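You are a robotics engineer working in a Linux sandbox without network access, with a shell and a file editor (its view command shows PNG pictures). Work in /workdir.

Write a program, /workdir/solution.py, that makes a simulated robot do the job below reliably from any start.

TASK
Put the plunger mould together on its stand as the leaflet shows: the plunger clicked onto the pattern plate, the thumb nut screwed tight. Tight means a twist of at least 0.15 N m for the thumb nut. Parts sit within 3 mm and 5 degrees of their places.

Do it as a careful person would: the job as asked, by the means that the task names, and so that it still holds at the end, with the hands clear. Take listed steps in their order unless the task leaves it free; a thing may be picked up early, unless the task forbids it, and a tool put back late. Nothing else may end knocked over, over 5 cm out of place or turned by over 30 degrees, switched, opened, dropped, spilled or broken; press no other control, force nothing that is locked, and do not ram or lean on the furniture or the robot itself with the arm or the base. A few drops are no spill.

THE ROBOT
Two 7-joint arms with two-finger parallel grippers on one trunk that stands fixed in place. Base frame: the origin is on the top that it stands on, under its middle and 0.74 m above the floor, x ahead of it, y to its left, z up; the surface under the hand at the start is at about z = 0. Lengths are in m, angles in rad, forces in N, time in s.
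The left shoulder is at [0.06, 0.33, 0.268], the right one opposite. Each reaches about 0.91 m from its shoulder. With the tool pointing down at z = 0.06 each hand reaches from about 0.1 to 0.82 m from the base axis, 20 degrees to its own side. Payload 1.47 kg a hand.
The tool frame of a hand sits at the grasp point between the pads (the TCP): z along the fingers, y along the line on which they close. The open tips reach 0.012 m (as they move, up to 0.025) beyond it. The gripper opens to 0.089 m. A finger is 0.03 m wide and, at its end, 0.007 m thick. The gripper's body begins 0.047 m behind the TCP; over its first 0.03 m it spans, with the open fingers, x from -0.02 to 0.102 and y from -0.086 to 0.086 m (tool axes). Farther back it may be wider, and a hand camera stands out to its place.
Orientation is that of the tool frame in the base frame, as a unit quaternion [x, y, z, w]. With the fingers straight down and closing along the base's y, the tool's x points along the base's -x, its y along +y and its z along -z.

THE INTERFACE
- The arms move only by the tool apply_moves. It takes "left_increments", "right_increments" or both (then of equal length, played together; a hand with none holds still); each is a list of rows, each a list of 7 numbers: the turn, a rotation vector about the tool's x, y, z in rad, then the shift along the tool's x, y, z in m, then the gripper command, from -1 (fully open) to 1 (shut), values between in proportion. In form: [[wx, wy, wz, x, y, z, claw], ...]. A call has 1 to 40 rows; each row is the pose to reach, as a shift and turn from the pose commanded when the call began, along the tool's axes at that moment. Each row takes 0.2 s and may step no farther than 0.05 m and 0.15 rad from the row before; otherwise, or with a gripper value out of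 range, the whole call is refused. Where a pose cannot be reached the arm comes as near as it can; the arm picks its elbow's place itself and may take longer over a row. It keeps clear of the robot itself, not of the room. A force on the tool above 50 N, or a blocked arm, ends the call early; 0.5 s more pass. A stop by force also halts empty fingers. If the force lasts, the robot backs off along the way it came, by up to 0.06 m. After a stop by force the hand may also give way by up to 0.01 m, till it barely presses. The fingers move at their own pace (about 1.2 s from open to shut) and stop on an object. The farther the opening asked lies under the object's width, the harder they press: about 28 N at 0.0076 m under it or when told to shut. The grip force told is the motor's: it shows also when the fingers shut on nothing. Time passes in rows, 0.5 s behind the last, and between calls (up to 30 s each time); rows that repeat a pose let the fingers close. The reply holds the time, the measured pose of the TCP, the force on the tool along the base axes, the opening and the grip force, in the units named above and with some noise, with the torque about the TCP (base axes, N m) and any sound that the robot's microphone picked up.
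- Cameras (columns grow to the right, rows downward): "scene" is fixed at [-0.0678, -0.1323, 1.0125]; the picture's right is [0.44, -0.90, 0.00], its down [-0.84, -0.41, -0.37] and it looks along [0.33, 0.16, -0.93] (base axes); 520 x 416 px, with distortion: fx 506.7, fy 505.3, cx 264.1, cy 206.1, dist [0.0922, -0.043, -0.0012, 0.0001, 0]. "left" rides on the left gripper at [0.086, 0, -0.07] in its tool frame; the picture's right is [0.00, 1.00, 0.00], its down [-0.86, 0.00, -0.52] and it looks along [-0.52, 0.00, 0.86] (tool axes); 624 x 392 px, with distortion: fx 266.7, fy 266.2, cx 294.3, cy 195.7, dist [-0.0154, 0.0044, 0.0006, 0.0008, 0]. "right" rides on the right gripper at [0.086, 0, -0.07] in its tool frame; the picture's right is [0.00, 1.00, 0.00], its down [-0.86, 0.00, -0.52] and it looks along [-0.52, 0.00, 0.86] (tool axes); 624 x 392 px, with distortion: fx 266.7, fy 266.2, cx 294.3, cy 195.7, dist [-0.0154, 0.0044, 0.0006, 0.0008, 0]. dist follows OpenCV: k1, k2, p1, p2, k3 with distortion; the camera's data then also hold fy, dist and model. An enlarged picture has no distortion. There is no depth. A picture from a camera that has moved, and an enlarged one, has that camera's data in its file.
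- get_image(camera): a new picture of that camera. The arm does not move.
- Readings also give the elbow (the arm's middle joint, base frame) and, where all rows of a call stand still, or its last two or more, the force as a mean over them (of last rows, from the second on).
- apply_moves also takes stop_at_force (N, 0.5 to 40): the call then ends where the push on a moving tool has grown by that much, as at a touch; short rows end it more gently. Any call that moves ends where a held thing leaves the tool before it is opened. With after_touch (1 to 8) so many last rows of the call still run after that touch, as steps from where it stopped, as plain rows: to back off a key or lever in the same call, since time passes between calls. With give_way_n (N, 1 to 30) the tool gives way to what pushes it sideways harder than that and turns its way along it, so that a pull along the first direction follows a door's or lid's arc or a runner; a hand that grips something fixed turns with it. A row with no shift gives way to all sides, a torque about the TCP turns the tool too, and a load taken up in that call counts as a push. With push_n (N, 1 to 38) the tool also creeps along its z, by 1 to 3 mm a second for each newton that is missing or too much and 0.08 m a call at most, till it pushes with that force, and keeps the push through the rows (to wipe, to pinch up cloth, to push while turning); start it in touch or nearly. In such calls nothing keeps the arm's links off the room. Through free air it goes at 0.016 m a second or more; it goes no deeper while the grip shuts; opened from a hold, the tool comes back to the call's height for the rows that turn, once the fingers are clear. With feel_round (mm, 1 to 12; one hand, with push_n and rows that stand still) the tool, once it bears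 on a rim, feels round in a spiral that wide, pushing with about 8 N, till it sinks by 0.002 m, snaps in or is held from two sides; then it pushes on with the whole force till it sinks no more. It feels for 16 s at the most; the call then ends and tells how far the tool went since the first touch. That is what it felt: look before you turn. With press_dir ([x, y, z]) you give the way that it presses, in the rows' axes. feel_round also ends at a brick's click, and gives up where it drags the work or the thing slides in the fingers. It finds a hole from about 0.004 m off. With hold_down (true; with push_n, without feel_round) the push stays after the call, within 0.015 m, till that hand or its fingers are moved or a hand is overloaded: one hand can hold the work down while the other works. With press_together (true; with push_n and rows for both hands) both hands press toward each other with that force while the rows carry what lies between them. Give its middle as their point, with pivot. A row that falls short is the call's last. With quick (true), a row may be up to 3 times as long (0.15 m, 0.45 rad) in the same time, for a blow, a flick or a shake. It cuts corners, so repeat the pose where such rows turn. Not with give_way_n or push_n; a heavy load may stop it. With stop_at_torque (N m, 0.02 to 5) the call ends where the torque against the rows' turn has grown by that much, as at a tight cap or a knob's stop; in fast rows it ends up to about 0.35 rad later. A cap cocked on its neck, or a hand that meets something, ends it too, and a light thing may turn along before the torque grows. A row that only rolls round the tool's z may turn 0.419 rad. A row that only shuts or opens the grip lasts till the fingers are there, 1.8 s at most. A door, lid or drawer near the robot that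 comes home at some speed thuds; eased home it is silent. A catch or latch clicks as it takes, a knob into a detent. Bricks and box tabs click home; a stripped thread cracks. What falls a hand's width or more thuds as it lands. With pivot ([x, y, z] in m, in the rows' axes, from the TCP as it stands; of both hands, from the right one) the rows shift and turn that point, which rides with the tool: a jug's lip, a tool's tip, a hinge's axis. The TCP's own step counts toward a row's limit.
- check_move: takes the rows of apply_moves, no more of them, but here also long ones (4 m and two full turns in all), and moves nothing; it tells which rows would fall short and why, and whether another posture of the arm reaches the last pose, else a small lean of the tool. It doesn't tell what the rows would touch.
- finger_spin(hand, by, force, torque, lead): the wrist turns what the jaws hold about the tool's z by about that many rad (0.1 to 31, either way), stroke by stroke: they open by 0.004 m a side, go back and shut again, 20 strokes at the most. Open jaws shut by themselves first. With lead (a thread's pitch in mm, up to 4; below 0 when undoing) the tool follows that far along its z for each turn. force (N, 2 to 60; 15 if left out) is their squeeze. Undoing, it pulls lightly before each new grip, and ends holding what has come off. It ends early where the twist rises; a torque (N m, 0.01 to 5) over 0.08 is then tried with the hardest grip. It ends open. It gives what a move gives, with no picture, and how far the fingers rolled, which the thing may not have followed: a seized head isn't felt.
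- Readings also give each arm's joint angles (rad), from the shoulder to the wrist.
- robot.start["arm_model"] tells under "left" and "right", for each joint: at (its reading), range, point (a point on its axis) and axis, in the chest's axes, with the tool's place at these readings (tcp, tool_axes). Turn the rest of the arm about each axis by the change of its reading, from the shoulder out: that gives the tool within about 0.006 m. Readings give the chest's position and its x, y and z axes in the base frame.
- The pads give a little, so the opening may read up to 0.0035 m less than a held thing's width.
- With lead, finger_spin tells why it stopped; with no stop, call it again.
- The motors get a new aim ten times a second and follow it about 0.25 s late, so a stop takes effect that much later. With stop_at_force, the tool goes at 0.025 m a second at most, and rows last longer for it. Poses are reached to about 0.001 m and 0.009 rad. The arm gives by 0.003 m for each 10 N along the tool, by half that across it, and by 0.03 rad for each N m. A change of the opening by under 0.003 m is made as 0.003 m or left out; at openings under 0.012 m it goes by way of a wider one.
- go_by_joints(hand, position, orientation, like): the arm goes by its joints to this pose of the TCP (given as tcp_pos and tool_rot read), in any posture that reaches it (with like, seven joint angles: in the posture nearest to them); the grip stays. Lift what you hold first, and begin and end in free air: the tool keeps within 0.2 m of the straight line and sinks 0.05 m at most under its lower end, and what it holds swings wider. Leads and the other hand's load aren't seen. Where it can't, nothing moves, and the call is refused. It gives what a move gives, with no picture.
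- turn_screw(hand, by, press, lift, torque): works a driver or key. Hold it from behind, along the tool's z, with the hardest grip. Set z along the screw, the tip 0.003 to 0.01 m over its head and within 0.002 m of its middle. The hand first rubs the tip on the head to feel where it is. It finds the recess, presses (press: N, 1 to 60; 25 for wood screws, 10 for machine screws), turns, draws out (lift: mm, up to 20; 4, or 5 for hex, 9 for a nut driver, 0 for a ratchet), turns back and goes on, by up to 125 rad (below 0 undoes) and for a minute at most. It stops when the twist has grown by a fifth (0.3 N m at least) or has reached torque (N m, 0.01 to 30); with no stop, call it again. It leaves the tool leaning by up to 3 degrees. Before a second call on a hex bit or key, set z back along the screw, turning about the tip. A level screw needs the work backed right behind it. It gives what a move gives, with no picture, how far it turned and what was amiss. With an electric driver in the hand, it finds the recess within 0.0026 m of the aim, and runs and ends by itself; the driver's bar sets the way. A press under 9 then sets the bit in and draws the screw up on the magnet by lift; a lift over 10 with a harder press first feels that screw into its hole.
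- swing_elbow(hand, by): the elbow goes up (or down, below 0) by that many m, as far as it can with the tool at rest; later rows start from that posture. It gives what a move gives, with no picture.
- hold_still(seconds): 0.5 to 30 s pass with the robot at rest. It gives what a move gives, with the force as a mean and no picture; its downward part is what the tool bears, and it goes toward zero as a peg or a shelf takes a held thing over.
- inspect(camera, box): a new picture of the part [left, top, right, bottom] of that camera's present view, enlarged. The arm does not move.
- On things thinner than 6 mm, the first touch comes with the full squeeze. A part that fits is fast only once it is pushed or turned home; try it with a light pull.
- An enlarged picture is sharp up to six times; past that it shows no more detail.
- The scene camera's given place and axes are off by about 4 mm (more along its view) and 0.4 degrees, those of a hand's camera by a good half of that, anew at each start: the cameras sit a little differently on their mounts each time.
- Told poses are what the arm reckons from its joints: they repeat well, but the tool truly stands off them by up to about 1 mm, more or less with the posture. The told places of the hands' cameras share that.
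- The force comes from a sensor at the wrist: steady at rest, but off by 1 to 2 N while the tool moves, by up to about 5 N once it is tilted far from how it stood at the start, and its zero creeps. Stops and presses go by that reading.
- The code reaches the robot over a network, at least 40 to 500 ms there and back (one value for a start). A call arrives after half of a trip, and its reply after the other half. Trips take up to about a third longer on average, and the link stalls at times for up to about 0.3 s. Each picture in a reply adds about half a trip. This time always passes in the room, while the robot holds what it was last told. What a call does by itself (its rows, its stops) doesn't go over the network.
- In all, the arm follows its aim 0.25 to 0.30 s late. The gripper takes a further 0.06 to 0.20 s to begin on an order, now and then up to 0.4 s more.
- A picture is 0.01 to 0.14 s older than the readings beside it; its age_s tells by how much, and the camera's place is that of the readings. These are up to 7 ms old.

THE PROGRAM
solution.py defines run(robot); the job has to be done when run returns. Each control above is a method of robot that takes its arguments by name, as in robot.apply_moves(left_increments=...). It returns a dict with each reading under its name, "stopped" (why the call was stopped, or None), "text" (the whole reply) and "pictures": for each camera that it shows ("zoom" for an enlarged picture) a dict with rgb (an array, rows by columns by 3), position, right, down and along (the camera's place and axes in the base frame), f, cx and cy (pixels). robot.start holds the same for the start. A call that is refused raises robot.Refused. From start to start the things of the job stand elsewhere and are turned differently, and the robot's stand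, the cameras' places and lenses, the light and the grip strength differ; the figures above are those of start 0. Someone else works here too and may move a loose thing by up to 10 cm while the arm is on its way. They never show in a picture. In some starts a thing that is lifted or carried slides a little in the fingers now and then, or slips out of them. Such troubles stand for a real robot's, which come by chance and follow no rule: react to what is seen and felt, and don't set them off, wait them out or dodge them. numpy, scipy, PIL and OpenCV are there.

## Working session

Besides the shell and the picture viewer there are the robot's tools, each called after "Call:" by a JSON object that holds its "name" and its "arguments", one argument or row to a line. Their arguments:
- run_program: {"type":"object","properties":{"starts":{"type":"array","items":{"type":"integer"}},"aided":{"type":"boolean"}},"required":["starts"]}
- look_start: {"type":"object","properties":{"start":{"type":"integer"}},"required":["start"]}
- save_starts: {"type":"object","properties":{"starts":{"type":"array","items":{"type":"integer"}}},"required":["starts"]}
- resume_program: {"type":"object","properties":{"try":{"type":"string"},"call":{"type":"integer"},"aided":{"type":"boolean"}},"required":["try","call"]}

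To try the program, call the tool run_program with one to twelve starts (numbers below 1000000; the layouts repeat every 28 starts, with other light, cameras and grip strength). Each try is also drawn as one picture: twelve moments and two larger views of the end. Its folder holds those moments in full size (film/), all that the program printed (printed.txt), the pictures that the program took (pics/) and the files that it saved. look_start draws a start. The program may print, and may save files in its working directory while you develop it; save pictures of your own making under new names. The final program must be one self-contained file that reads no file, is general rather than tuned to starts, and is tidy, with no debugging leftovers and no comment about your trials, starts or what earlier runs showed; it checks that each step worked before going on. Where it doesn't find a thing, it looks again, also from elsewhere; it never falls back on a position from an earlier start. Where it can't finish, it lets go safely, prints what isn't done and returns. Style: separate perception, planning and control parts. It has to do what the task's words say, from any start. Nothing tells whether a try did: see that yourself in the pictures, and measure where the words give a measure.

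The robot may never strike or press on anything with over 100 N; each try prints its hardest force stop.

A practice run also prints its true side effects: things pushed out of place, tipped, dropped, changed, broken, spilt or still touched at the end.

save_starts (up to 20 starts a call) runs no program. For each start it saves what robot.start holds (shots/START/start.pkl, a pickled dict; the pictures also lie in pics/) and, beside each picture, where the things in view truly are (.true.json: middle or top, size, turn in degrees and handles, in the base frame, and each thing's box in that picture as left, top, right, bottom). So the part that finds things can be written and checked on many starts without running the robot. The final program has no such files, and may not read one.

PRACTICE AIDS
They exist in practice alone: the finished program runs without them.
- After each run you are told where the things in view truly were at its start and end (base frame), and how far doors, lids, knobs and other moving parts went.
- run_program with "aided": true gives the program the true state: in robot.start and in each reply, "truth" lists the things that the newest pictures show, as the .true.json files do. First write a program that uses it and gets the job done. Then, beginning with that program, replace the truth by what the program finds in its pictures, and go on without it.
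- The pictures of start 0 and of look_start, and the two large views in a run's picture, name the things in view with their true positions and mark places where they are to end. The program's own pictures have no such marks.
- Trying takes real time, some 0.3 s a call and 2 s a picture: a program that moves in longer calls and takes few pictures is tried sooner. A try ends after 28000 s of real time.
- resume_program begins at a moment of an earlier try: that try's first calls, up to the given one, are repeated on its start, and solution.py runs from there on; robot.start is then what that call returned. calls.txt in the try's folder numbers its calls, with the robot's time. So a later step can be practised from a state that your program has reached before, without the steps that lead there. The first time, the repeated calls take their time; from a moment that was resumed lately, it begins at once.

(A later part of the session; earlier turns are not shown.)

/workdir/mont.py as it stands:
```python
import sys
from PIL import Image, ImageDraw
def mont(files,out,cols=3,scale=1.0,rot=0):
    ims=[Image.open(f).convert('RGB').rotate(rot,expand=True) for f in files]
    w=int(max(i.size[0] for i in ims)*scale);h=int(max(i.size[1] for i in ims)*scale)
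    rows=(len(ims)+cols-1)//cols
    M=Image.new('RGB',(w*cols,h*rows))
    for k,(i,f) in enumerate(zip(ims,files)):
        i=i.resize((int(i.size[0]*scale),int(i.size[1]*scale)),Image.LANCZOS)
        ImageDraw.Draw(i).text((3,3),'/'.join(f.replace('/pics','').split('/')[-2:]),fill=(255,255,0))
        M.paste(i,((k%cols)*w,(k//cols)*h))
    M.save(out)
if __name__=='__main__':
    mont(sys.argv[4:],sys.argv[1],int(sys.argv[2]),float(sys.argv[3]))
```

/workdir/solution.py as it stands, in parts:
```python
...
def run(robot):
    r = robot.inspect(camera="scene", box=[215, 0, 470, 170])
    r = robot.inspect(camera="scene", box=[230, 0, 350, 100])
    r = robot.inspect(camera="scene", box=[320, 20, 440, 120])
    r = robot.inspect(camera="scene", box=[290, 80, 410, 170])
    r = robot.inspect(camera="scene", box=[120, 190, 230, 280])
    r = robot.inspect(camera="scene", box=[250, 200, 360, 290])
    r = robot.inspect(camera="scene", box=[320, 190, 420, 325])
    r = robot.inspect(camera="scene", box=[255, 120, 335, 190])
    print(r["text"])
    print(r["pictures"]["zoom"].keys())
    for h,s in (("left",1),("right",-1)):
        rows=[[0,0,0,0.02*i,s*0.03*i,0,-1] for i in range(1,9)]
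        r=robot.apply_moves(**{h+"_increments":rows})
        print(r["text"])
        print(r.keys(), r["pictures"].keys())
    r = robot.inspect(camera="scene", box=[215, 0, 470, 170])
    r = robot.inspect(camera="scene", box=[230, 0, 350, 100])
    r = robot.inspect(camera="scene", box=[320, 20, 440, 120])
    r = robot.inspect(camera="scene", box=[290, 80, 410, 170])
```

View /workdir/v/a.png

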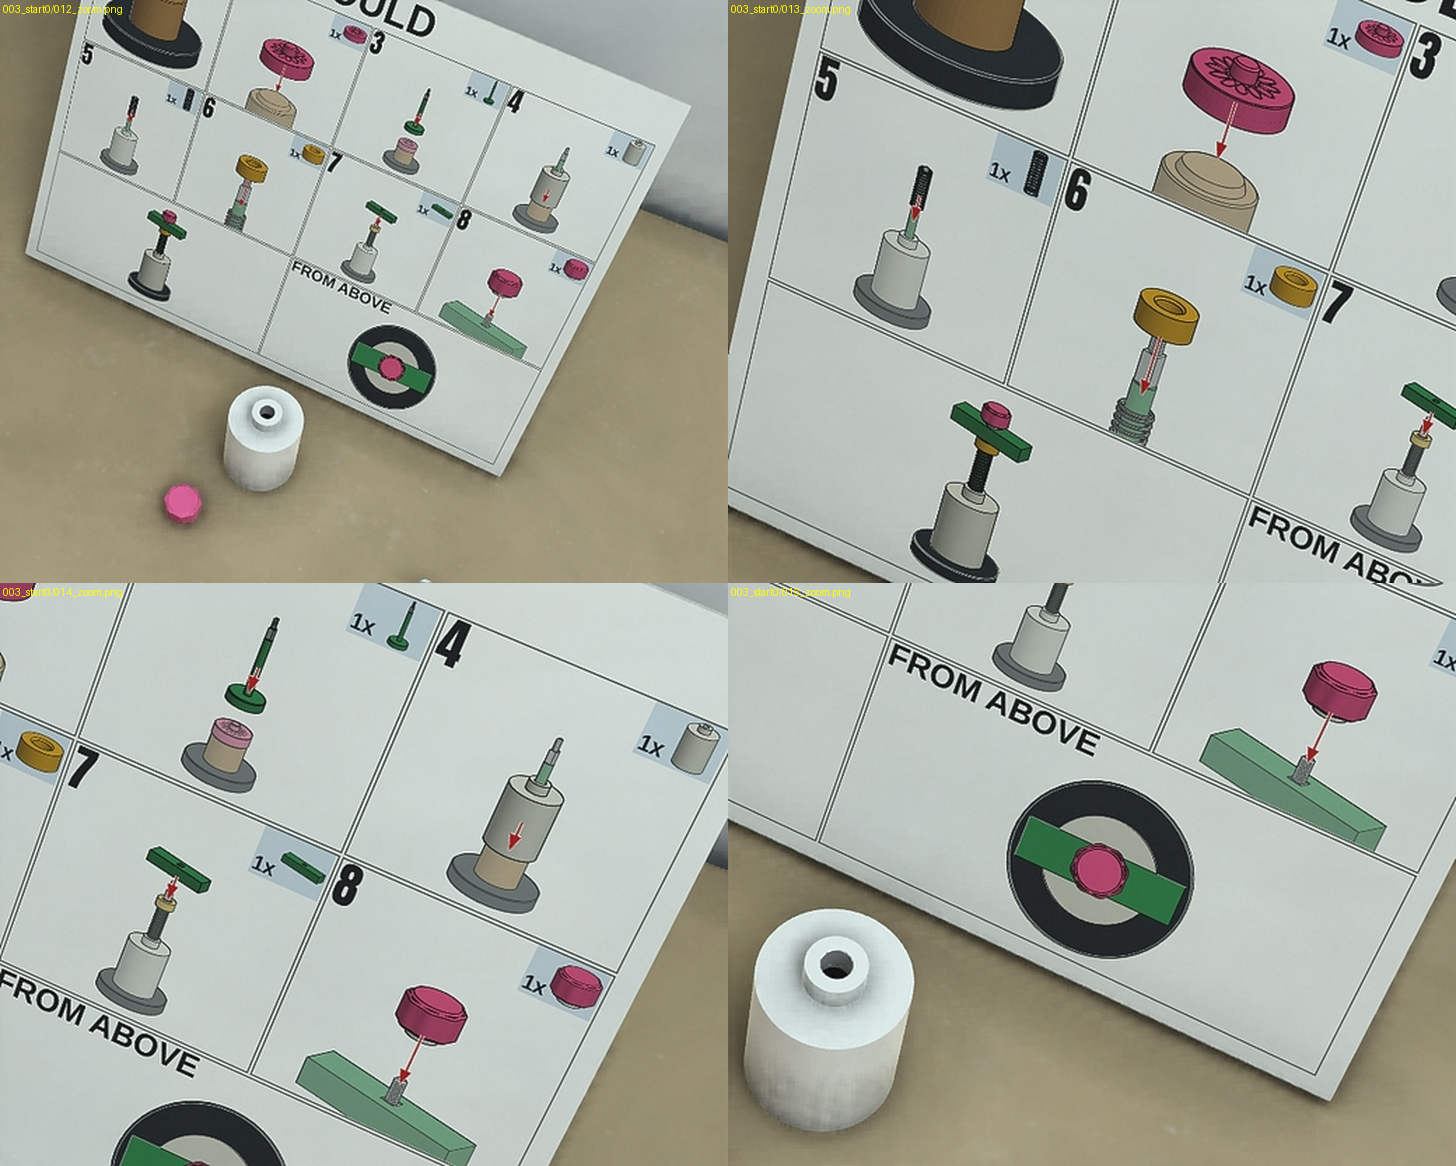

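View /workdir/v/b.png

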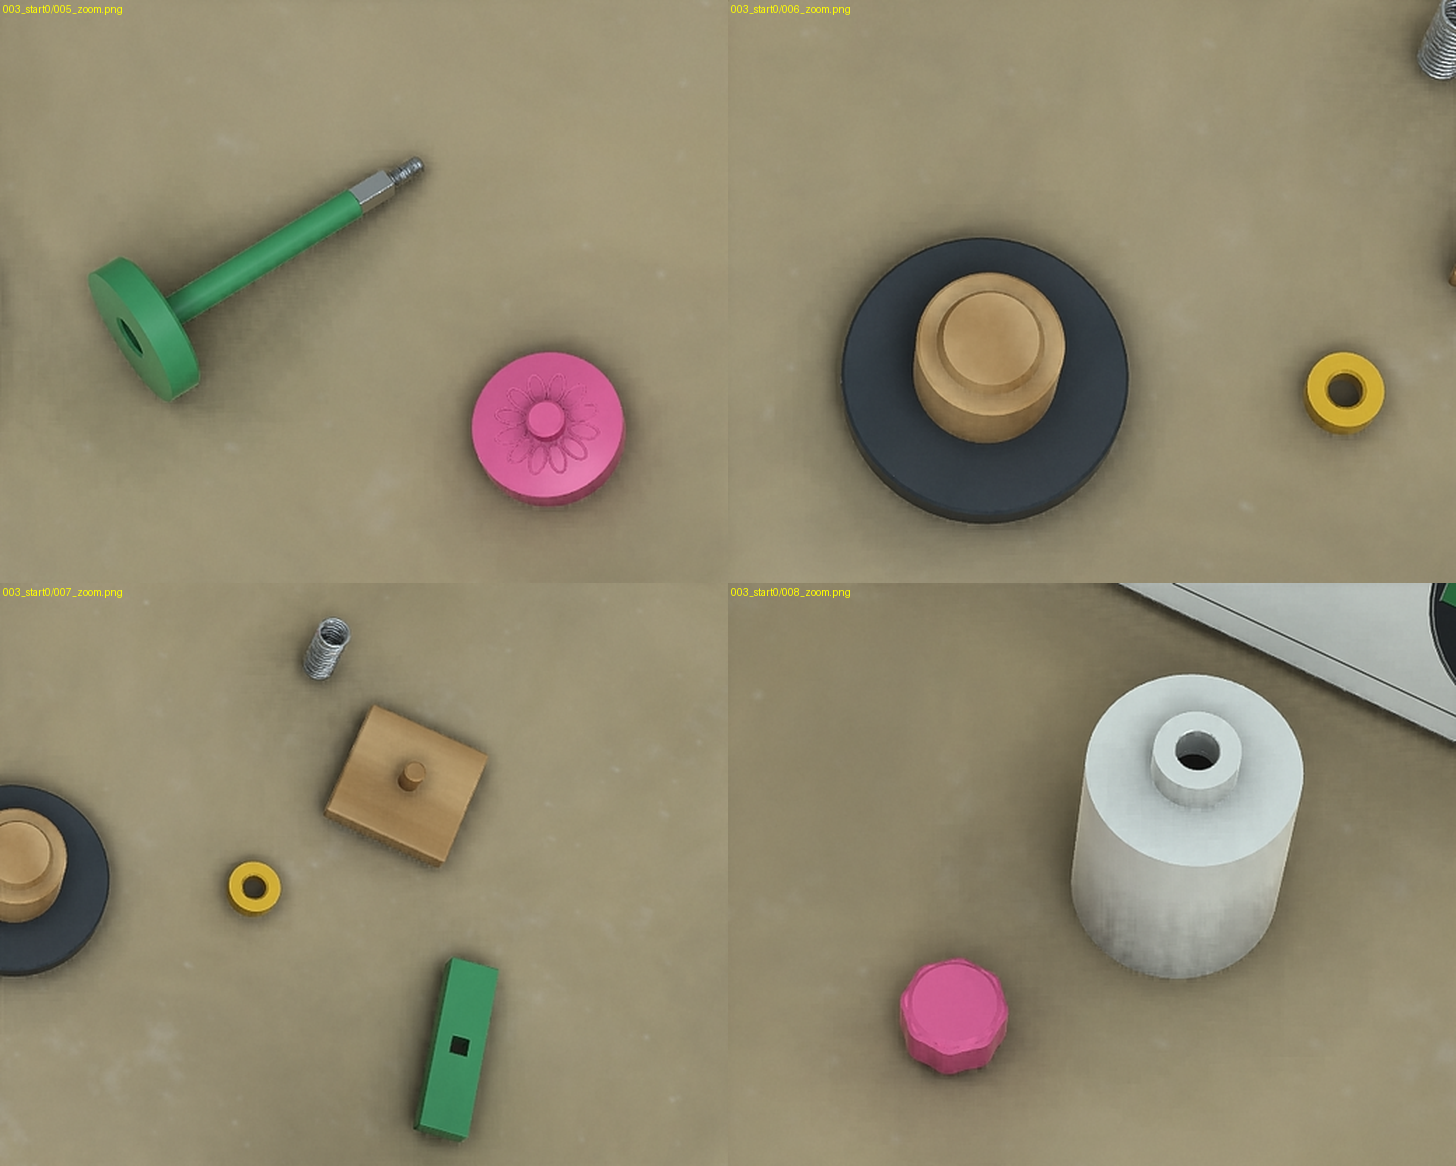

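```bash
cd /workdir; python3 mont.py v/a.png 4 0.95 $(for i in 0 1 2 3 4 5 6 7 8 9 10 11 12 13 14 15; do echo shots/$i/pics/000_scene.png; done);  python3 mont.py v/b.png 4 0.95 $(for i in 16 17 18 19 20 21 22 23 24 25 26 27; do echo shots/$i/pics/000_scene.png; done)
python3 - <<'EOF'
import json,collections
allt=collections.defaultdict(list)
for s in range(28):
    T={}
    for c in ('scene','left','right'):
        for t in json.load(open(f'shots/{s}/pics/000_{c}.true.json'))['things']: T.setdefault(t['name'],t)
    for n,t in T.items(): allt[n].append((s,t))
for n,l in allt.items():
    print(n,len(l))
    print('  sizes',collections.Counter((tuple(t['size'])) for s,t in l))
    print('  ',' | '.join(f"{s}:{t['centre'][0]:.2f},{t['centre'][1]:.2f},y{t['yaw']:.0f}"+(f",t{t['tilt']}" if t['tilt'] else '') for s,t in l))
EOF
```

```text
mould stand 28
  sizes Counter({(0.09, 0.09, 0.052): 28})
   0:0.20,-0.06,y-71 | 1:0.16,-0.12,y55 | 2:0.22,0.07,y52 | 3:0.10,0.07,y-49 | 4:0.27,-0.17,y11 | 5:0.27,-0.21,y93 | 6:0.39,0.28,y135 | 7:0.33,0.15,y-53 | 8:0.43,0.20,y-89 | 9:0.18,0.28,y60 | 10:0.19,0.13,y7 | 11:0.19,-0.15,y57 | 12:0.24,-0.23,y99 | 13:0.23,-0.02,y-71 | 14:0.20,-0.13,y-24 | 15:0.19,-0.07,y-97 | 16:0.45,0.26,y103 | 17:0.15,0.10,y108 | 18:0.21,0.06,y-174 | 19:0.22,0.26,y14 | 20:0.13,-0.01,y90 | 21:0.22,0.36,y90 | 22:0.14,-0.18,y150 | 23:0.25,0.17,y95 | 24:0.39,0.17,y171 | 25:0.14,0.15,y101 | 26:0.19,-0.12,y149 | 27:0.34,0.37,y-163
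pattern plate 28
  sizes Counter({(0.047, 0.047, 0.019): 28})
   0:0.13,0.10,y44 | 1:0.28,-0.03,y156 | 2:0.16,0.30,y-93 | 3:0.47,0.36,y132 | 4:0.12,0.00,y-36 | 5:0.18,0.01,y106 | 6:0.26,0.19,y-164 | 7:0.33,-0.02,y54 | 8:0.38,0.31,y80 | 9:0.29,0.37,y-121 | 10:0.15,0.27,y-70 | 11:0.14,0.24,y-49 | 12:0.24,0.03,y-90 | 13:0.34,-0.05,y21 | 14:0.38,-0.02,y132 | 15:0.20,0.29,y139 | 16:0.33,0.46,y103 | 17:0.34,0.15,y-119 | 18:0.04,0.18,y-75 | 19:0.28,0.39,y-143 | 20:0.38,-0.15,y-52 | 21:0.23,0.46,y173 | 22:0.38,-0.02,y-56 | 23:0.40,0.14,y-51 | 24:0.10,-0.10,y-109 | 25:0.06,0.07,y30 | 26:0.33,-0.06,y172 | 27:0.51,0.37,y-46
mould barrel 28
  sizes Counter({(0.055, 0.055, 0.074): 28})
   0:0.43,0.01,y-175 | 1:0.34,-0.12,y50 | 2:0.15,0.21,y-61 | 3:0.40,0.28,y-113 | 4:0.42,-0.26,y-119 | 5:0.42,-0.06,y-30 | 6:0.55,0.40,y16 | 7:0.36,0.29,y73 | 8:0.26,0.20,y37 | 9:0.41,0.18,y97 | 10:0.41,0.14,y120 | 11:0.41,0.16,y118 | 12:0.35,0.22,y115 | 13:0.14,0.19,y-115 | 14:0.20,0.14,y17 | 15:0.31,0.19,y-59 | 16:0.37,0.35,y35 | 17:0.33,-0.13,y-133 | 18:0.10,-0.07,y60 | 19:0.43,0.20,y-6 | 20:0.21,0.30,y111 | 21:0.04,0.23,y175 | 22:0.27,0.11,y-4 | 23:0.13,0.04,y9 | 24:0.32,0.32,y62 | 25:0.11,-0.06,y46 | 26:0.31,-0.17,y-10 | 27:0.39,0.24,y60
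coil spring 26
  sizes Counter({(0.016, 0.015, 0.045): 26})
   0:0.37,-0.15,y-141 | 1:0.12,-0.02,y-155 | 2:0.19,-0.11,y95 | 3:0.27,0.16,y-62,t90 | 4:0.23,-0.30,y-38 | 5:0.14,-0.25,y-47 | 6:0.18,0.05,y-44 | 7:0.27,0.28,y20 | 8:0.29,0.26,y43 | 9:0.17,-0.04,y121 | 10:0.21,-0.03,y-85 | 11:0.37,-0.16,y-91 | 12:0.18,0.14,y-117 | 13:0.34,-0.27,y-24 | 14:0.41,-0.31,y28 | 15:0.43,0.06,y159 | 17:0.33,-0.23,y116 | 18:0.23,-0.09,y58 | 20:0.12,0.08,y132 | 21:0.32,0.35,y157 | 22:0.33,-0.51,y18 | 23:0.15,-0.16,y-170 | 24:0.41,-0.04,y-109 | 25:0.30,-0.09,y28 | 26:0.10,-0.10,y120 | 27:0.27,-0.04,y-157
spring collar 27
  sizes Counter({(0.024, 0.024, 0.01): 27})
   0:0.25,-0.16,y29 | 1:0.17,-0.24,y60 | 2:0.23,-0.15,y-8 | 3:0.48,0.23,y24 | 4:0.28,-0.08,y47 | 5:0.18,-0.20,y113 | 6:0.23,0.27,y-77 | 7:0.12,-0.06,y-75 | 8:0.13,0.23,y23 | 9:0.05,0.08,y113 | 10:0.13,-0.09,y-90 | 11:0.29,0.16,y-150 | 12:0.23,0.09,y-9 | 13:0.35,0.08,y16 | 14:0.30,-0.23,y-36 | 15:0.16,0.04,y-114 | 16:0.32,0.30,y-155 | 17:0.18,-0.18,y-103 | 18:0.12,-0.17,y-25 | 19:0.33,0.22,y80 | 20:0.08,-0.11,y-172 | 21:0.06,-0.08,y16 | 22:0.38,-0.23,y-116 | 23:0.21,-0.12,y-98 | 24:0.45,-0.09,y-168 | 25:0.40,-0.27,y-83 | 27:0.07,0.06,y90
cross handle 26
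  sizes Counter({(0.08, 0.022, 0.014): 26})
   0:0.22,-0.28,y-170 | 1:0.24,-0.35,y-108 | 2:0.25,-0.26,y-102 | 3:0.32,0.23,y-57 | 4:0.18,-0.32,y-101 | 5:0.31,-0.44,y44 | 6:0.11,0.11,y-158 | 7:0.10,0.12,y116 | 8:0.26,0.36,y-21 | 9:0.29,0.20,y-81 | 10:0.42,-0.10,y173 | 11:0.40,0.01,y145 | 12:0.36,-0.26,y-54 | 13:0.22,-0.32,y-168 | 14:0.20,-0.36,y83 | 15:0.35,-0.01,y91 | 17:0.38,-0.44,y159 | 18:0.33,-0.33,y-114 | 19:0.35,0.29,y-26 | 20:0.31,-0.01,y30 | 21:0.26,-0.05,y20 | 23:0.41,-0.16,y174 | 24:0.34,-0.27,y79 | 25:0.23,-0.26,y-10 | 26:0.34,-0.35,y136 | 27:0.21,0.25,y41
plunger 28
  sizes Counter({(0.047, 0.047, 0.11): 28})
   0:0.15,0.20,y-114,t102 | 1:0.12,0.14,y148,t102 | 2:0.28,0.26,y-157,t102 | 3:0.28,0.38,y-80,t102 | 4:0.44,-0.03,y19,t102 | 5:0.22,-0.08,y-117,t102 | 6:0.40,0.45,y81,t102 | 7:0.49,0.32,y120,t102 | 8:0.46,0.43,y41,t102 | 9:0.42,0.40,y67,t102 | 10:0.33,0.30,y-94,t102 | 11:0.16,0.02,y105,t102 | 12:0.24,0.27,y90,t102 | 13:0.28,0.26,y-168,t102 | 14:0.41,-0.19,y-123,t102 | 15:0.21,0.17,y-112,t102 | 16:0.50,0.42,y3,t102 | 17:0.09,-0.10,y36,t102 | 18:0.32,-0.06,y-66,t102 | 19:0.43,0.45,y24,t102 | 20:0.32,0.23,y-46,t102 | 21:0.07,0.55,y147,t102 | 22:0.25,-0.17,y68,t102 | 23:0.08,0.20,y67,t102 | 24:0.16,0.24,y105,t102 | 25:0.28,-0.19,y-77,t102 | 26:0.23,0.10,y-51,t102 | 27:0.45,0.17,y134,t102
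thumb nut 26
  sizes Counter({(0.027, 0.027, 0.019): 26})
   0:0.37,0.04,y131 | 1:0.06,-0.14,y-133 | 2:0.35,-0.03,y-2 | 3:0.16,0.33,y-155 | 4:0.40,-0.34,y105 | 5:0.23,-0.13,y-80 | 6:0.22,0.36,y11 | 7:0.25,0.11,y-77 | 8:0.17,0.33,y-61 | 10:0.21,0.03,y122 | 11:0.35,-0.21,y152 | 12:0.24,-0.04,y-168 | 13:0.14,-0.03,y89 | 15:0.38,-0.25,y-15 | 16:0.12,0.05,y47 | 17:0.22,-0.15,y-168 | 18:0.17,-0.33,y53 | 19:0.18,0.02,y-5 | 20:0.22,-0.02,y-96 | 21:0.26,0.26,y45 | 22:0.31,-0.08,y-64 | 23:0.27,0.04,y-60 | 24:0.27,-0.03,y-180 | 25:0.19,-0.04,y-131 | 26:0.38,-0.25,y-142 | 27:0.22,0.18,y-65
peg block 28
  sizes Counter({(0.06, 0.06, 0.028): 28})
   0:0.33,-0.21,y-90 | 1:0.28,-0.26,y-90 | 2:0.28,-0.06,y-90 | 3:0.21,0.15,y-155 | 4:0.33,-0.31,y-90 | 5:0.33,-0.31,y-90 | 6:0.23,0.11,y-135 | 7:0.23,0.04,y-135 | 8:0.23,0.11,y-135 | 9:0.23,0.11,y-135 | 10:0.33,-0.06,y-90 | 11:0.33,-0.11,y-90 | 12:0.28,-0.11,y-90 | 13:0.28,-0.16,y-90 | 14:0.33,-0.31,y-90 | 15:0.33,-0.11,y-90 | 16:0.23,0.11,y-135 | 17:0.33,-0.31,y-90 | 18:0.23,-0.21,y-90 | 19:0.23,0.11,y-135 | 20:0.28,-0.16,y-90 | 21:0.23,0.09,y-90 | 22:0.33,-0.31,y-90 | 23:0.28,-0.06,y-90 | 24:0.33,-0.11,y-90 | 25:0.34,-0.07,y-30 | 26:0.28,-0.26,y-90 | 27:0.23,0.04,y-135
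leaflet 28
  sizes Counter({(0.42, 0.193, 0.265): 28})
   0:0.61,0.04,y-93 | 1:0.56,-0.05,y-96 | 2:0.55,-0.07,y-71 | 3:0.55,0.09,y-131 | 4:0.62,-0.21,y-86 | 5:0.63,-0.13,y-99 | 6:0.53,0.01,y-149 | 7:0.60,0.03,y-133 | 8:0.53,0.01,y-136 | 9:0.56,0.07,y-142 | 10:0.58,0.10,y-90 | 11:0.63,0.04,y-87 | 12:0.56,-0.11,y-78 | 13:0.51,-0.06,y-89 | 14:0.61,-0.13,y-90 | 15:0.61,0.03,y-80 | 16:0.56,0.06,y-142 | 17:0.61,-0.23,y-105 | 18:0.53,-0.15,y-80 | 19:0.55,0.01,y-130 | 20:0.54,-0.14,y-91 | 21:0.51,0.23,y-89 | 22:0.61,-0.27,y-101 | 23:0.58,0.10,y-97 | 24:0.60,0.01,y-85 | 25:0.45,0.05,y-44 | 26:0.57,-0.14,y-106 | 27:0.57,0.01,y-140
sealed corn starch tub 8
  sizes Counter({(0.11, 0.11, 0.128): 8})
   1:0.60,-0.60,y-90 | 4:0.65,-0.65,y-90 | 11:0.65,-0.45,y-90 | 14:0.65,-0.65,y-90 | 18:0.55,-0.55,y-90 | 21:0.55,-0.25,y-90 | 22:0.65,-0.65,y-90 | 26:0.60,-0.60,y-90
```

View /workdir/v/a.png

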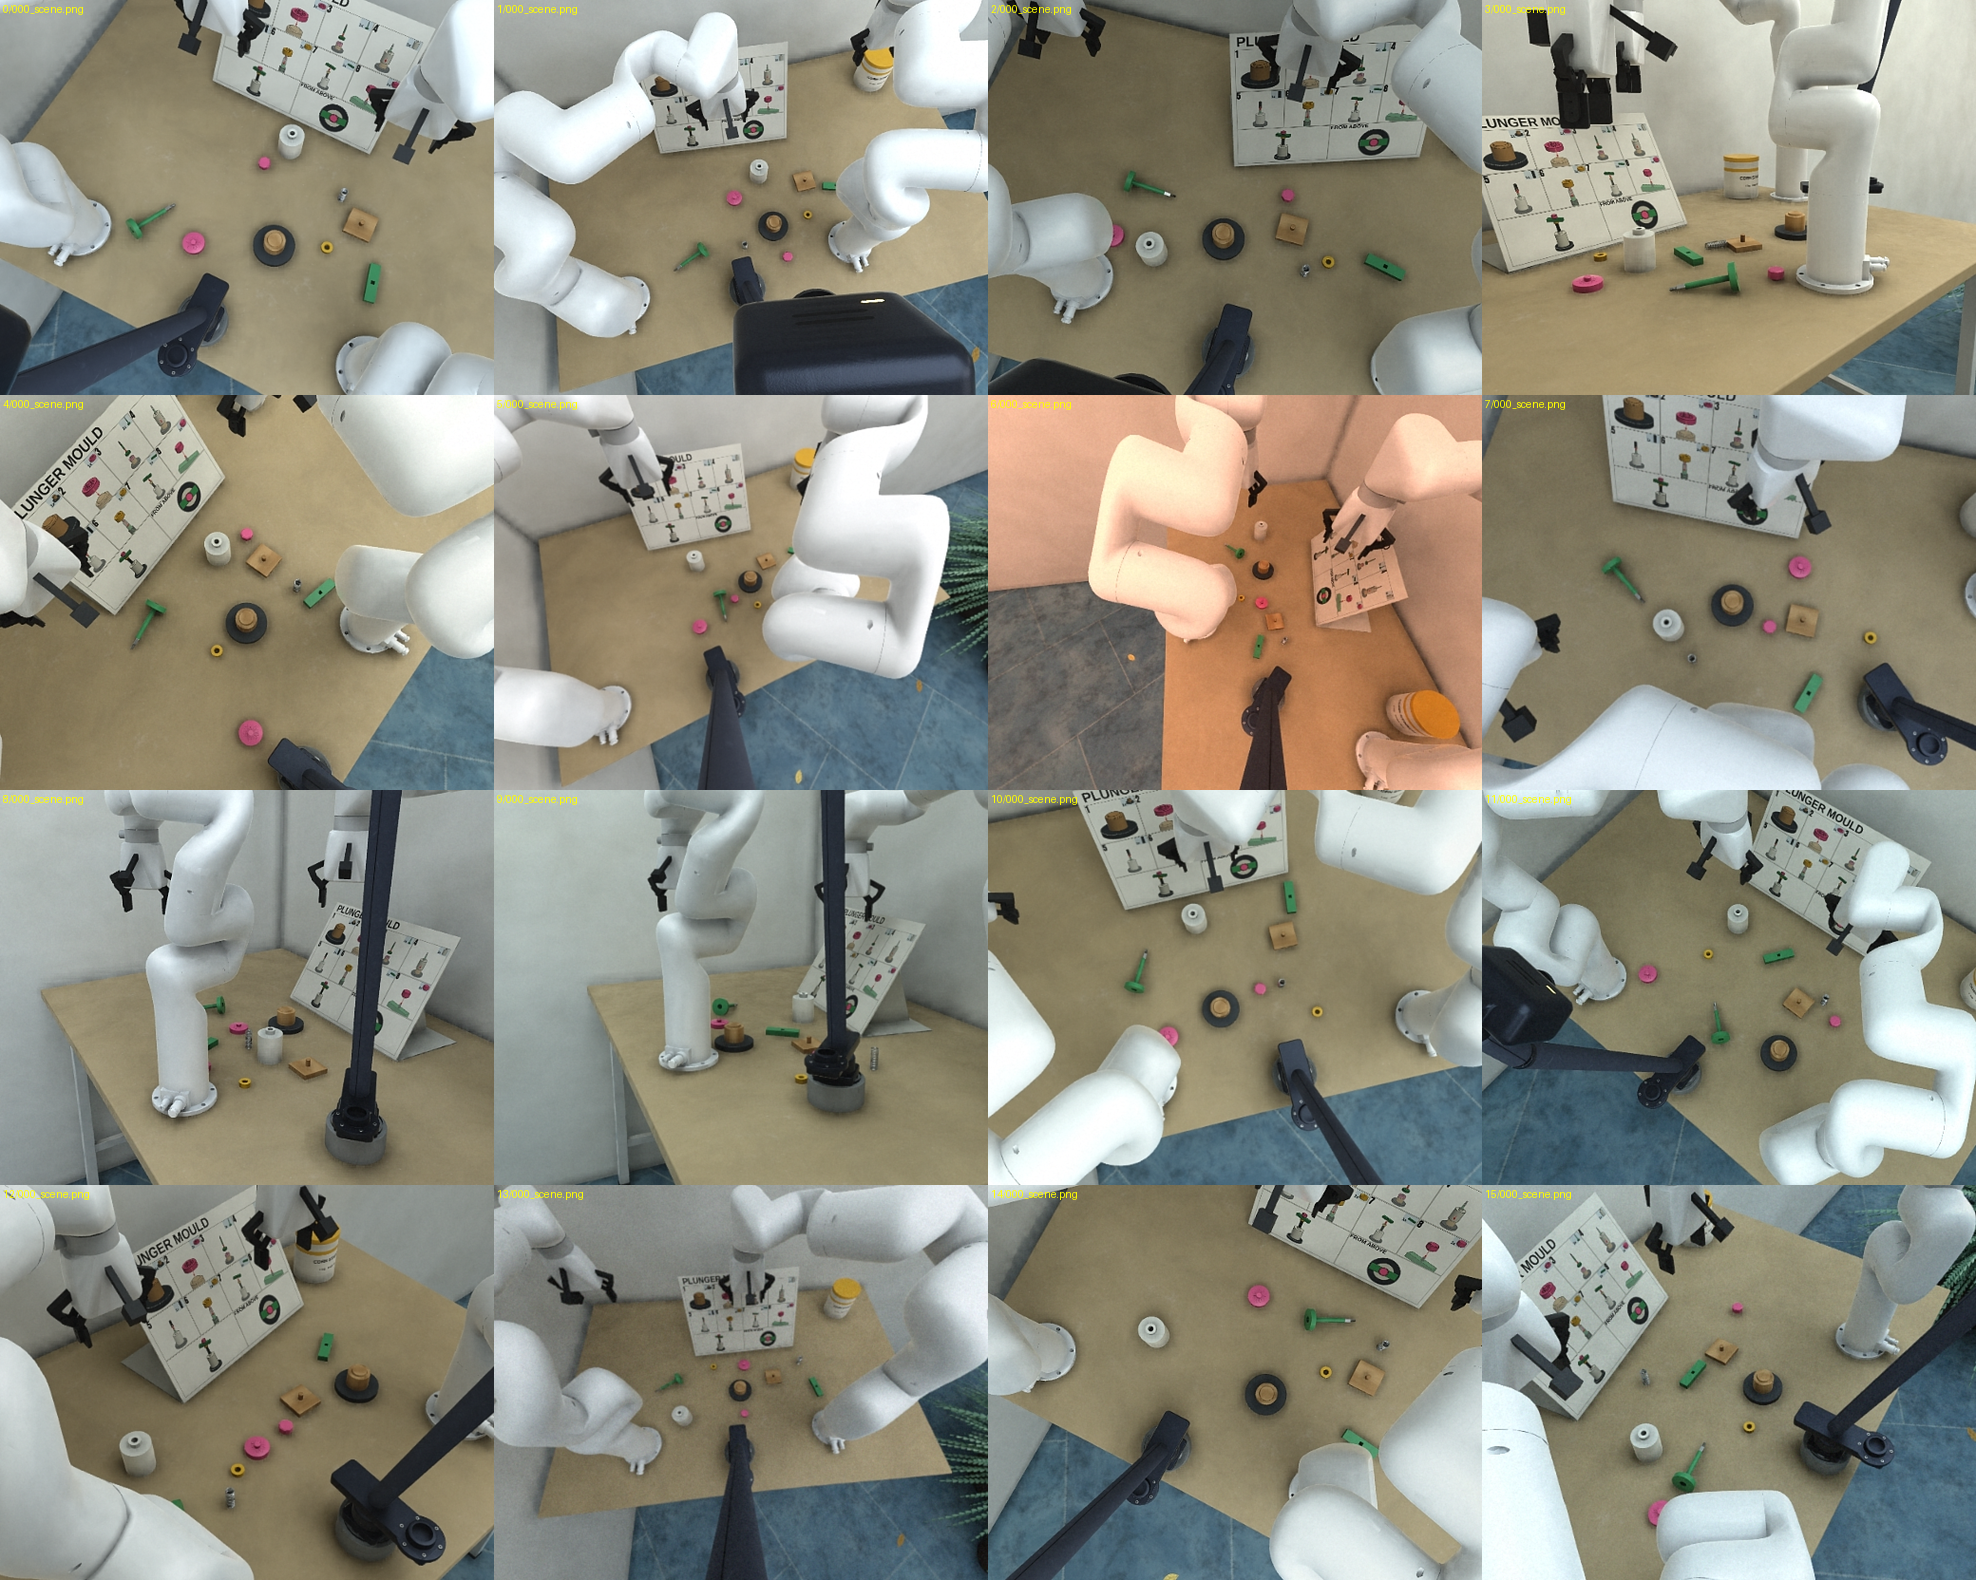

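View /workdir/v/b.png

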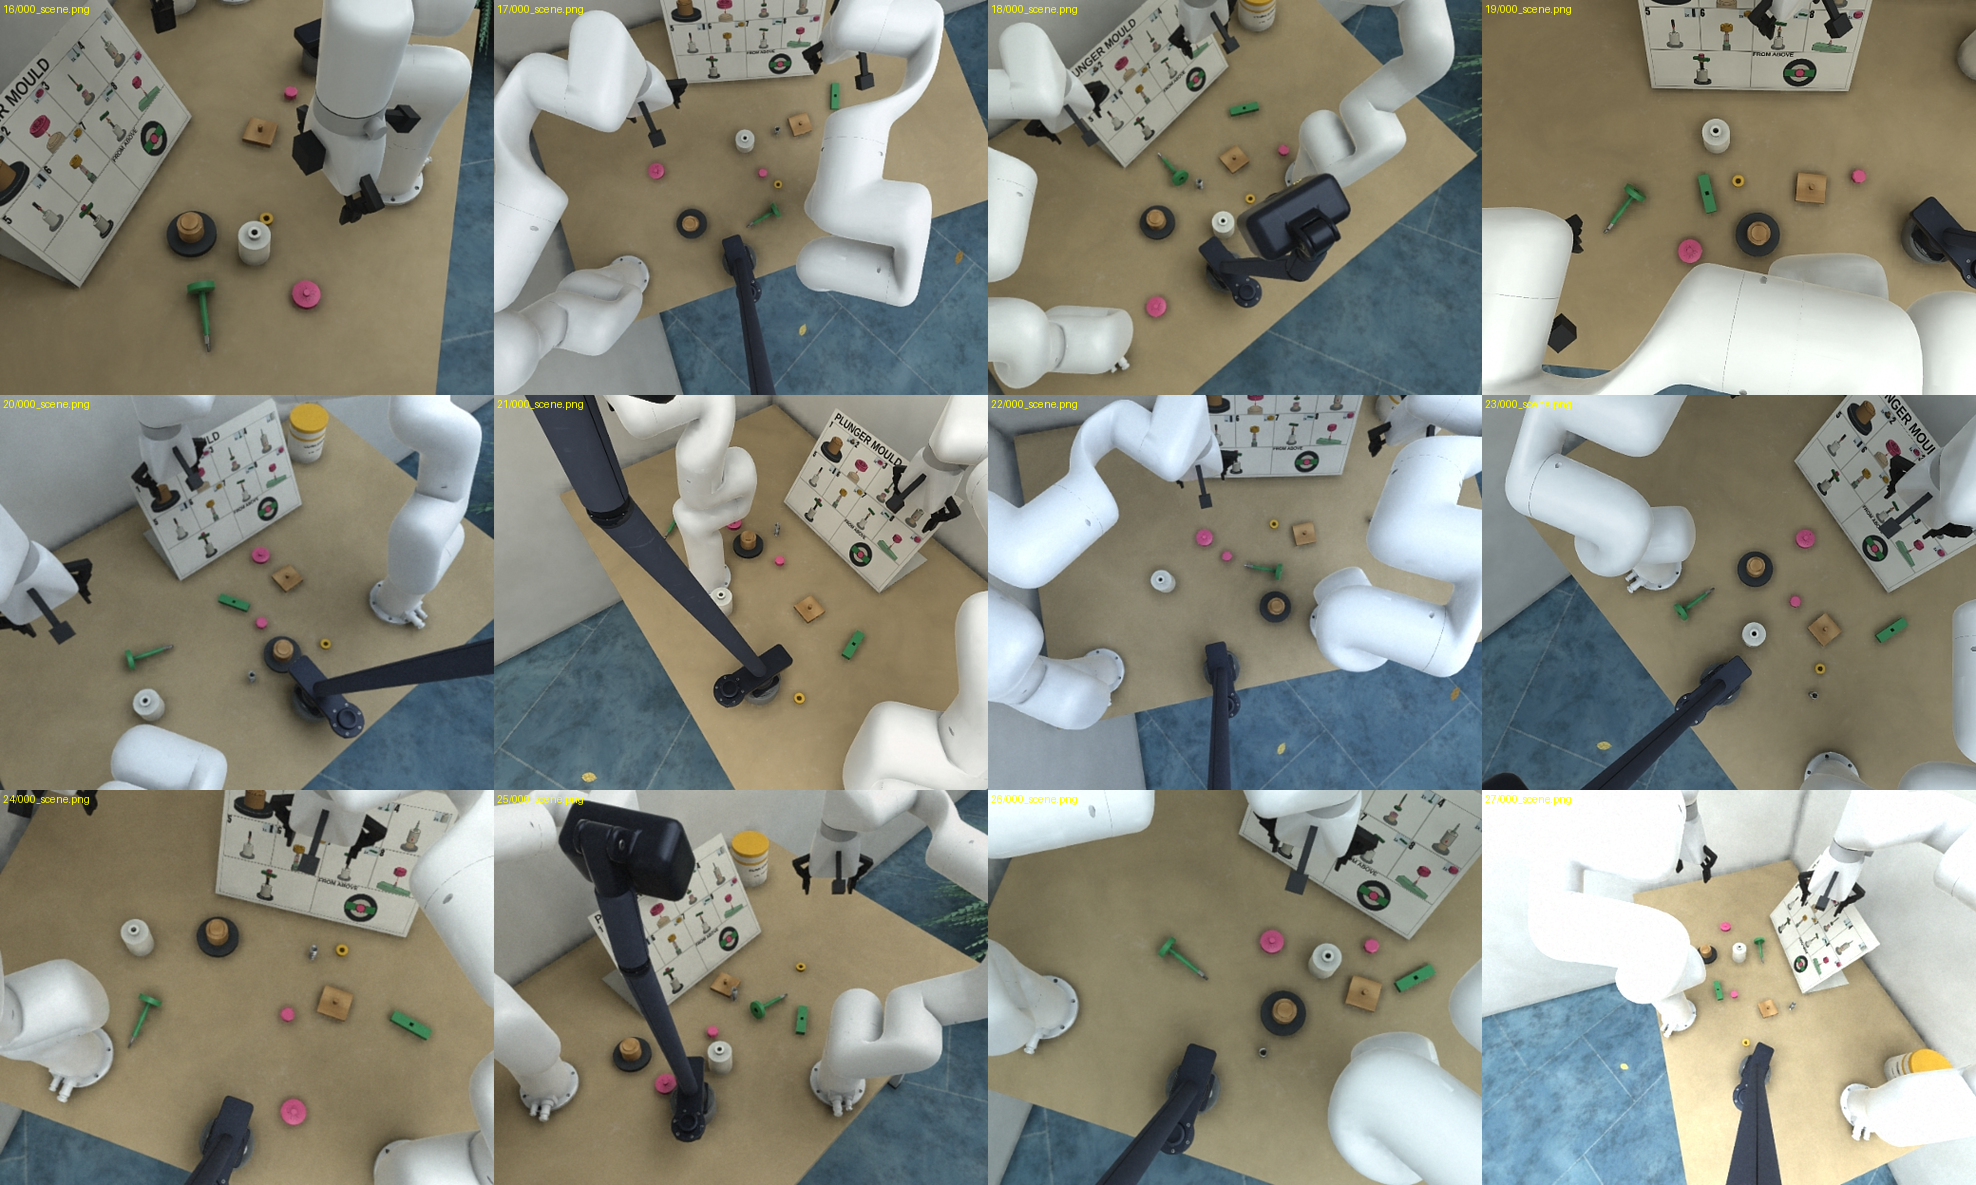

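```bash
cd /workdir; cat > top.py <<'EOF'
import pickle, numpy as np, cv2, sys
def proj(p, X):
    R=np.array([p['right'],p['down'],p['along']]); c=(X-p['position'])@R.T
    x=c[...,0]/c[...,2]; y=c[...,1]/c[...,2]
    ok=(c[...,2]>0.02)&(x*x+y*y<2.2)
    if 'dist' in p:
        k1,k2,p1,p2,k3=p['dist']; r2=x*x+y*y; d=1+k1*r2+k2*r2**2+k3*r2**3
        x,y=x*d+2*p1*x*y+p2*(r2+2*x*x), y*d+p1*(r2+2*y*y)+2*p2*x*y
    return p['f']*x+p['cx'], p.get('fy',p['f'])*y+p['cy'], ok
def top(p,res=0.005,x0=-0.5,x1=1.0,y0=-1.0,y1=1.0,z=0):
    xs=np.arange(x1,x0,-res); ys=np.arange(y1,y0,-res)
    X=np.stack(np.broadcast_arrays(xs[:,None],ys[None,:],np.full((1,1),z)),-1)
    u,v,ok=proj(p,X); u[~ok]=-5
    return cv2.remap(p['rgb'],u.astype('f'),v.astype('f'),cv2.INTER_LINEAR)
if __name__=='__main__':
    ims=[]
    for s in range(28):
        d=pickle.load(open(f'shots/{s}/start.pkl','rb'))
        P=d['pictures']; im=top(P['scene'])
        for c in ('left','right'):
            t=top(P[c]); m=im.sum(-1)==0; im[m]=t[m]
        for y in (-.33,.33): cv2.circle(im,(int((1-y)/.005),int((1-.06)/.005)),12,(255,0,0),1)
        cv2.circle(im,(200,200),3,(255,0,0),-1)
        cv2.putText(im,str(s),(5,20),0,.7,(255,255,0),2); ims.append(im)
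        def loc(h):
            from scipy.spatial.transform import Rotation as Ro
            R=Ro.from_quat(d[h+'_tool_rot']).as_matrix()
            return np.round(R.T@(P[h]['position']-d[h+'_tcp_pos']),3).tolist(), np.round(R.T@P[h]['along'],2).tolist(), P[h]['f'], P[h]['rgb'].shape[:2]
        print(s, np.round(d['left_tcp_pos'],2), np.round(d['right_tcp_pos'],2), np.round(d['left_elbow'],2), np.round(d['right_elbow'],2), loc('left'), P['scene']['f'], np.round(P['scene']['position'],2))
    ims+= [ims[0]*0]*2
    cv2.imwrite('v/a.png',np.vstack([np.hstack(ims[i:i+5]) for i in range(0,30,5)])[...,::-1])
EOF
python3 top.py
```

```text
0 [0.43 0.17 0.3 ] [ 0.42 -0.2   0.27] [0.05 0.36 0.56] [ 0.08 -0.46  0.53] ([0.086, 0.001, -0.07], [-0.52, 0.0, 0.86], 266.7, (392, 624)) 506.7 [-0.07 -0.13  1.01]
1 [ 0.39 -0.04  0.28] [ 0.46 -0.45  0.31] [0.11 0.28 0.56] [ 0.07 -0.27  0.56] ([0.085, 0.002, -0.07], [-0.52, -0.0, 0.86], 266.7, (392, 624)) 361.2 [-0.09  0.03  1.02]
2 [0.43 0.42 0.28] [ 0.46 -0.01  0.28] [0.02 0.3  0.56] [ 0.13 -0.28  0.55] ([0.086, -0.001, -0.07], [-0.52, 0.0, 0.86], 266.7, (392, 624)) 522.5 [-0.09 -0.04  1.02]
3 [0.41 0.5  0.28] [0.46 0.02 0.32] [0.05 0.26 0.56] [ 0.14 -0.27  0.55] ([0.086, -0.001, -0.07], [-0.52, -0.0, 0.86], 266.7, (392, 624)) 492.4 [0.23 1.08 0.3 ]
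4 [0.46 0.03 0.32] [ 0.43 -0.4   0.34] [0.12 0.29 0.56] [ 0.04 -0.23  0.55] ([0.085, 0.001, -0.07], [-0.52, -0.0, 0.86], 266.7, (392, 624)) 463.5 [0.12 0.02 0.94]
5 [ 0.46 -0.    0.32] [ 0.27 -0.42  0.32] [0.14 0.27 0.55] [-0.05 -0.15  0.48] ([0.087, -0.0, -0.07], [-0.52, 0.0, 0.86], 266.7, (392, 624)) 246.2 [-0.1  -0.03  0.79]
6 [0.35 0.38 0.35] [0.39 0.05 0.33] [-0.02  0.2   0.52] [ 0.11 -0.27  0.55] ([0.086, 0.001, -0.07], [-0.51, 0.0, 0.86], 266.7, (392, 624)) 235.2 [-0.11  0.04  0.79]
7 [0.35 0.47 0.36] [0.39 0.03 0.31] [-0.    0.24  0.54] [ 0.1  -0.28  0.56] ([0.085, 0.001, -0.07], [-0.52, -0.0, 0.86], 266.7, (392, 624)) 505.9 [0.14 0.26 1.01]
8 [0.37 0.53 0.3 ] [0.39 0.07 0.34] [0.04 0.27 0.56] [ 0.12 -0.26  0.55] ([0.086, -0.001, -0.07], [-0.52, -0.0, 0.86], 266.7, (392, 624)) 552.1 [-0.76 -0.01  0.58]
9 [0.32 0.49 0.29] [0.45 0.09 0.28] [-0.    0.21  0.53] [ 0.16 -0.23  0.53] ([0.084, -0.001, -0.07], [-0.52, -0.0, 0.86], 266.7, (392, 624)) 552.1 [-0.86 -0.18  0.44]
10 [0.41 0.5  0.29] [0.46 0.08 0.25] [0.04 0.28 0.56] [ 0.16 -0.23  0.53] ([0.086, 0.001, -0.07], [-0.52, 0.0, 0.86], 266.7, (392, 624)) 459.2 [0.06 0.11 1.05]
11 [0.36 0.15 0.35] [ 0.44 -0.14  0.26] [0.04 0.42 0.55] [ 0.08 -0.36  0.56] ([0.085, -0.001, -0.07], [-0.52, -0.0, 0.86], 266.7, (392, 624)) 552.1 [-0.12 -0.28  1.28]
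12 [0.43 0.18 0.26] [ 0.37 -0.13  0.3 ] [0.08 0.43 0.55] [ 0.04 -0.39  0.56] ([0.087, -0.001, -0.07], [-0.52, -0.0, 0.86], 266.7, (392, 624)) 552.1 [-0.21  0.42  0.81]
13 [0.47 0.4  0.28] [ 0.46 -0.07  0.25] [0.06 0.28 0.56] [ 0.11 -0.3   0.56] ([0.086, -0.001, -0.07], [-0.52, 0.0, 0.86], 266.7, (392, 624)) 224.5 [-0.1  -0.01  0.79]
14 [ 0.46 -0.02  0.33] [ 0.46 -0.39  0.25] [0.15 0.27 0.55] [ 0.06 -0.26  0.56] ([0.085, 0.001, -0.07], [-0.52, -0.0, 0.86], 266.7, (392, 624)) 498.4 [ 0.11 -0.11  1.03]
15 [0.34 0.31 0.34] [ 0.39 -0.07  0.3 ] [-0.03  0.5   0.5 ] [ 0.05 -0.34  0.57] ([0.087, 0.001, -0.07], [-0.52, 0.0, 0.86], 266.7, (392, 624)) 459.2 [-0.06  0.46  0.83]
16 [0.3  0.43 0.28] [0.39 0.06 0.34] [-0.03  0.16  0.5 ] [ 0.12 -0.27  0.55] ([0.086, 0.001, -0.07], [-0.52, -0.0, 0.86], 266.7, (392, 624)) 552.1 [0.57 0.72 0.85]
17 [0.39 0.05 0.34] [ 0.36 -0.35  0.34] [0.06 0.33 0.57] [-0.02 -0.17  0.51] ([0.087, 0.001, -0.07], [-0.52, -0.0, 0.86], 266.7, (392, 624)) 366.3 [ 0.08 -0.05  1.07]
18 [0.38 0.08 0.34] [ 0.39 -0.25  0.33] [0.05 0.35 0.57] [ 0.05 -0.5   0.51] ([0.087, 0.0, -0.07], [-0.52, 0.0, 0.86], 266.7, (392, 624)) 552.1 [-0.2   0.13  1.32]
19 [0.36 0.53 0.36] [0.46 0.01 0.26] [0.03 0.27 0.56] [ 0.15 -0.27  0.55] ([0.087, -0.0, -0.07], [-0.52, -0.0, 0.86], 266.7, (392, 624)) 494.8 [0.2  0.35 0.97]
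20 [0.33 0.32 0.35] [ 0.51 -0.01  0.27] [-0.03  0.51  0.49] [ 0.18 -0.28  0.54] ([0.085, 0.001, -0.07], [-0.52, 0.0, 0.86], 266.7, (392, 624)) 449.4 [-0.1   0.26  1.  ]
21 [0.07 0.73 0.27] [0.46 0.07 0.26] [0.06 0.31 0.57] [ 0.16 -0.24  0.53] ([0.085, -0.001, -0.07], [-0.52, 0.0, 0.86], 266.7, (392, 624)) 406.3 [-0.19 -0.22  0.92]
22 [ 0.46 -0.05  0.23] [ 0.42 -0.48  0.27] [0.16 0.25 0.53] [ 0.07 -0.24  0.55] ([0.085, -0.001, -0.07], [-0.52, 0.0, 0.86], 266.7, (392, 624)) 371.1 [ 0.09 -0.07  1.02]
23 [0.41 0.49 0.27] [0.46 0.02 0.34] [0.04 0.27 0.56] [ 0.15 -0.26  0.54] ([0.085, -0.001, -0.07], [-0.52, 0.0, 0.86], 266.7, (392, 624)) 454.0 [0.04 0.01 1.08]
24 [0.45 0.46 0.25] [0.46 0.   0.33] [0.06 0.3  0.56] [ 0.14 -0.27  0.55] ([0.085, -0.0, -0.07], [-0.52, -0.0, 0.85], 266.7, (392, 624)) 552.1 [-0.02 -0.05  1.04]
25 [0.44 0.13 0.25] [ 0.39 -0.31  0.3 ] [0.08 0.34 0.57] [ 0.05 -0.55  0.47] ([0.085, 0.001, -0.07], [-0.52, -0.0, 0.86], 266.7, (392, 624)) 552.1 [-0.5  -0.11  1.12]
26 [ 0.38 -0.07  0.31] [ 0.43 -0.44  0.27] [0.12 0.26 0.55] [ 0.05 -0.24  0.55] ([0.086, 0.001, -0.07], [-0.52, -0.0, 0.86], 266.7, (392, 624)) 539.6 [ 0.01 -0.08  1.01]
27 [0.4  0.41 0.33] [0.46 0.02 0.31] [0.02 0.23 0.55] [ 0.15 -0.26  0.55] ([0.084, -0.0, -0.07], [-0.52, 0.0, 0.86], 266.7, (392, 624)) 229.6 [-0.1   0.03  0.79]
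```

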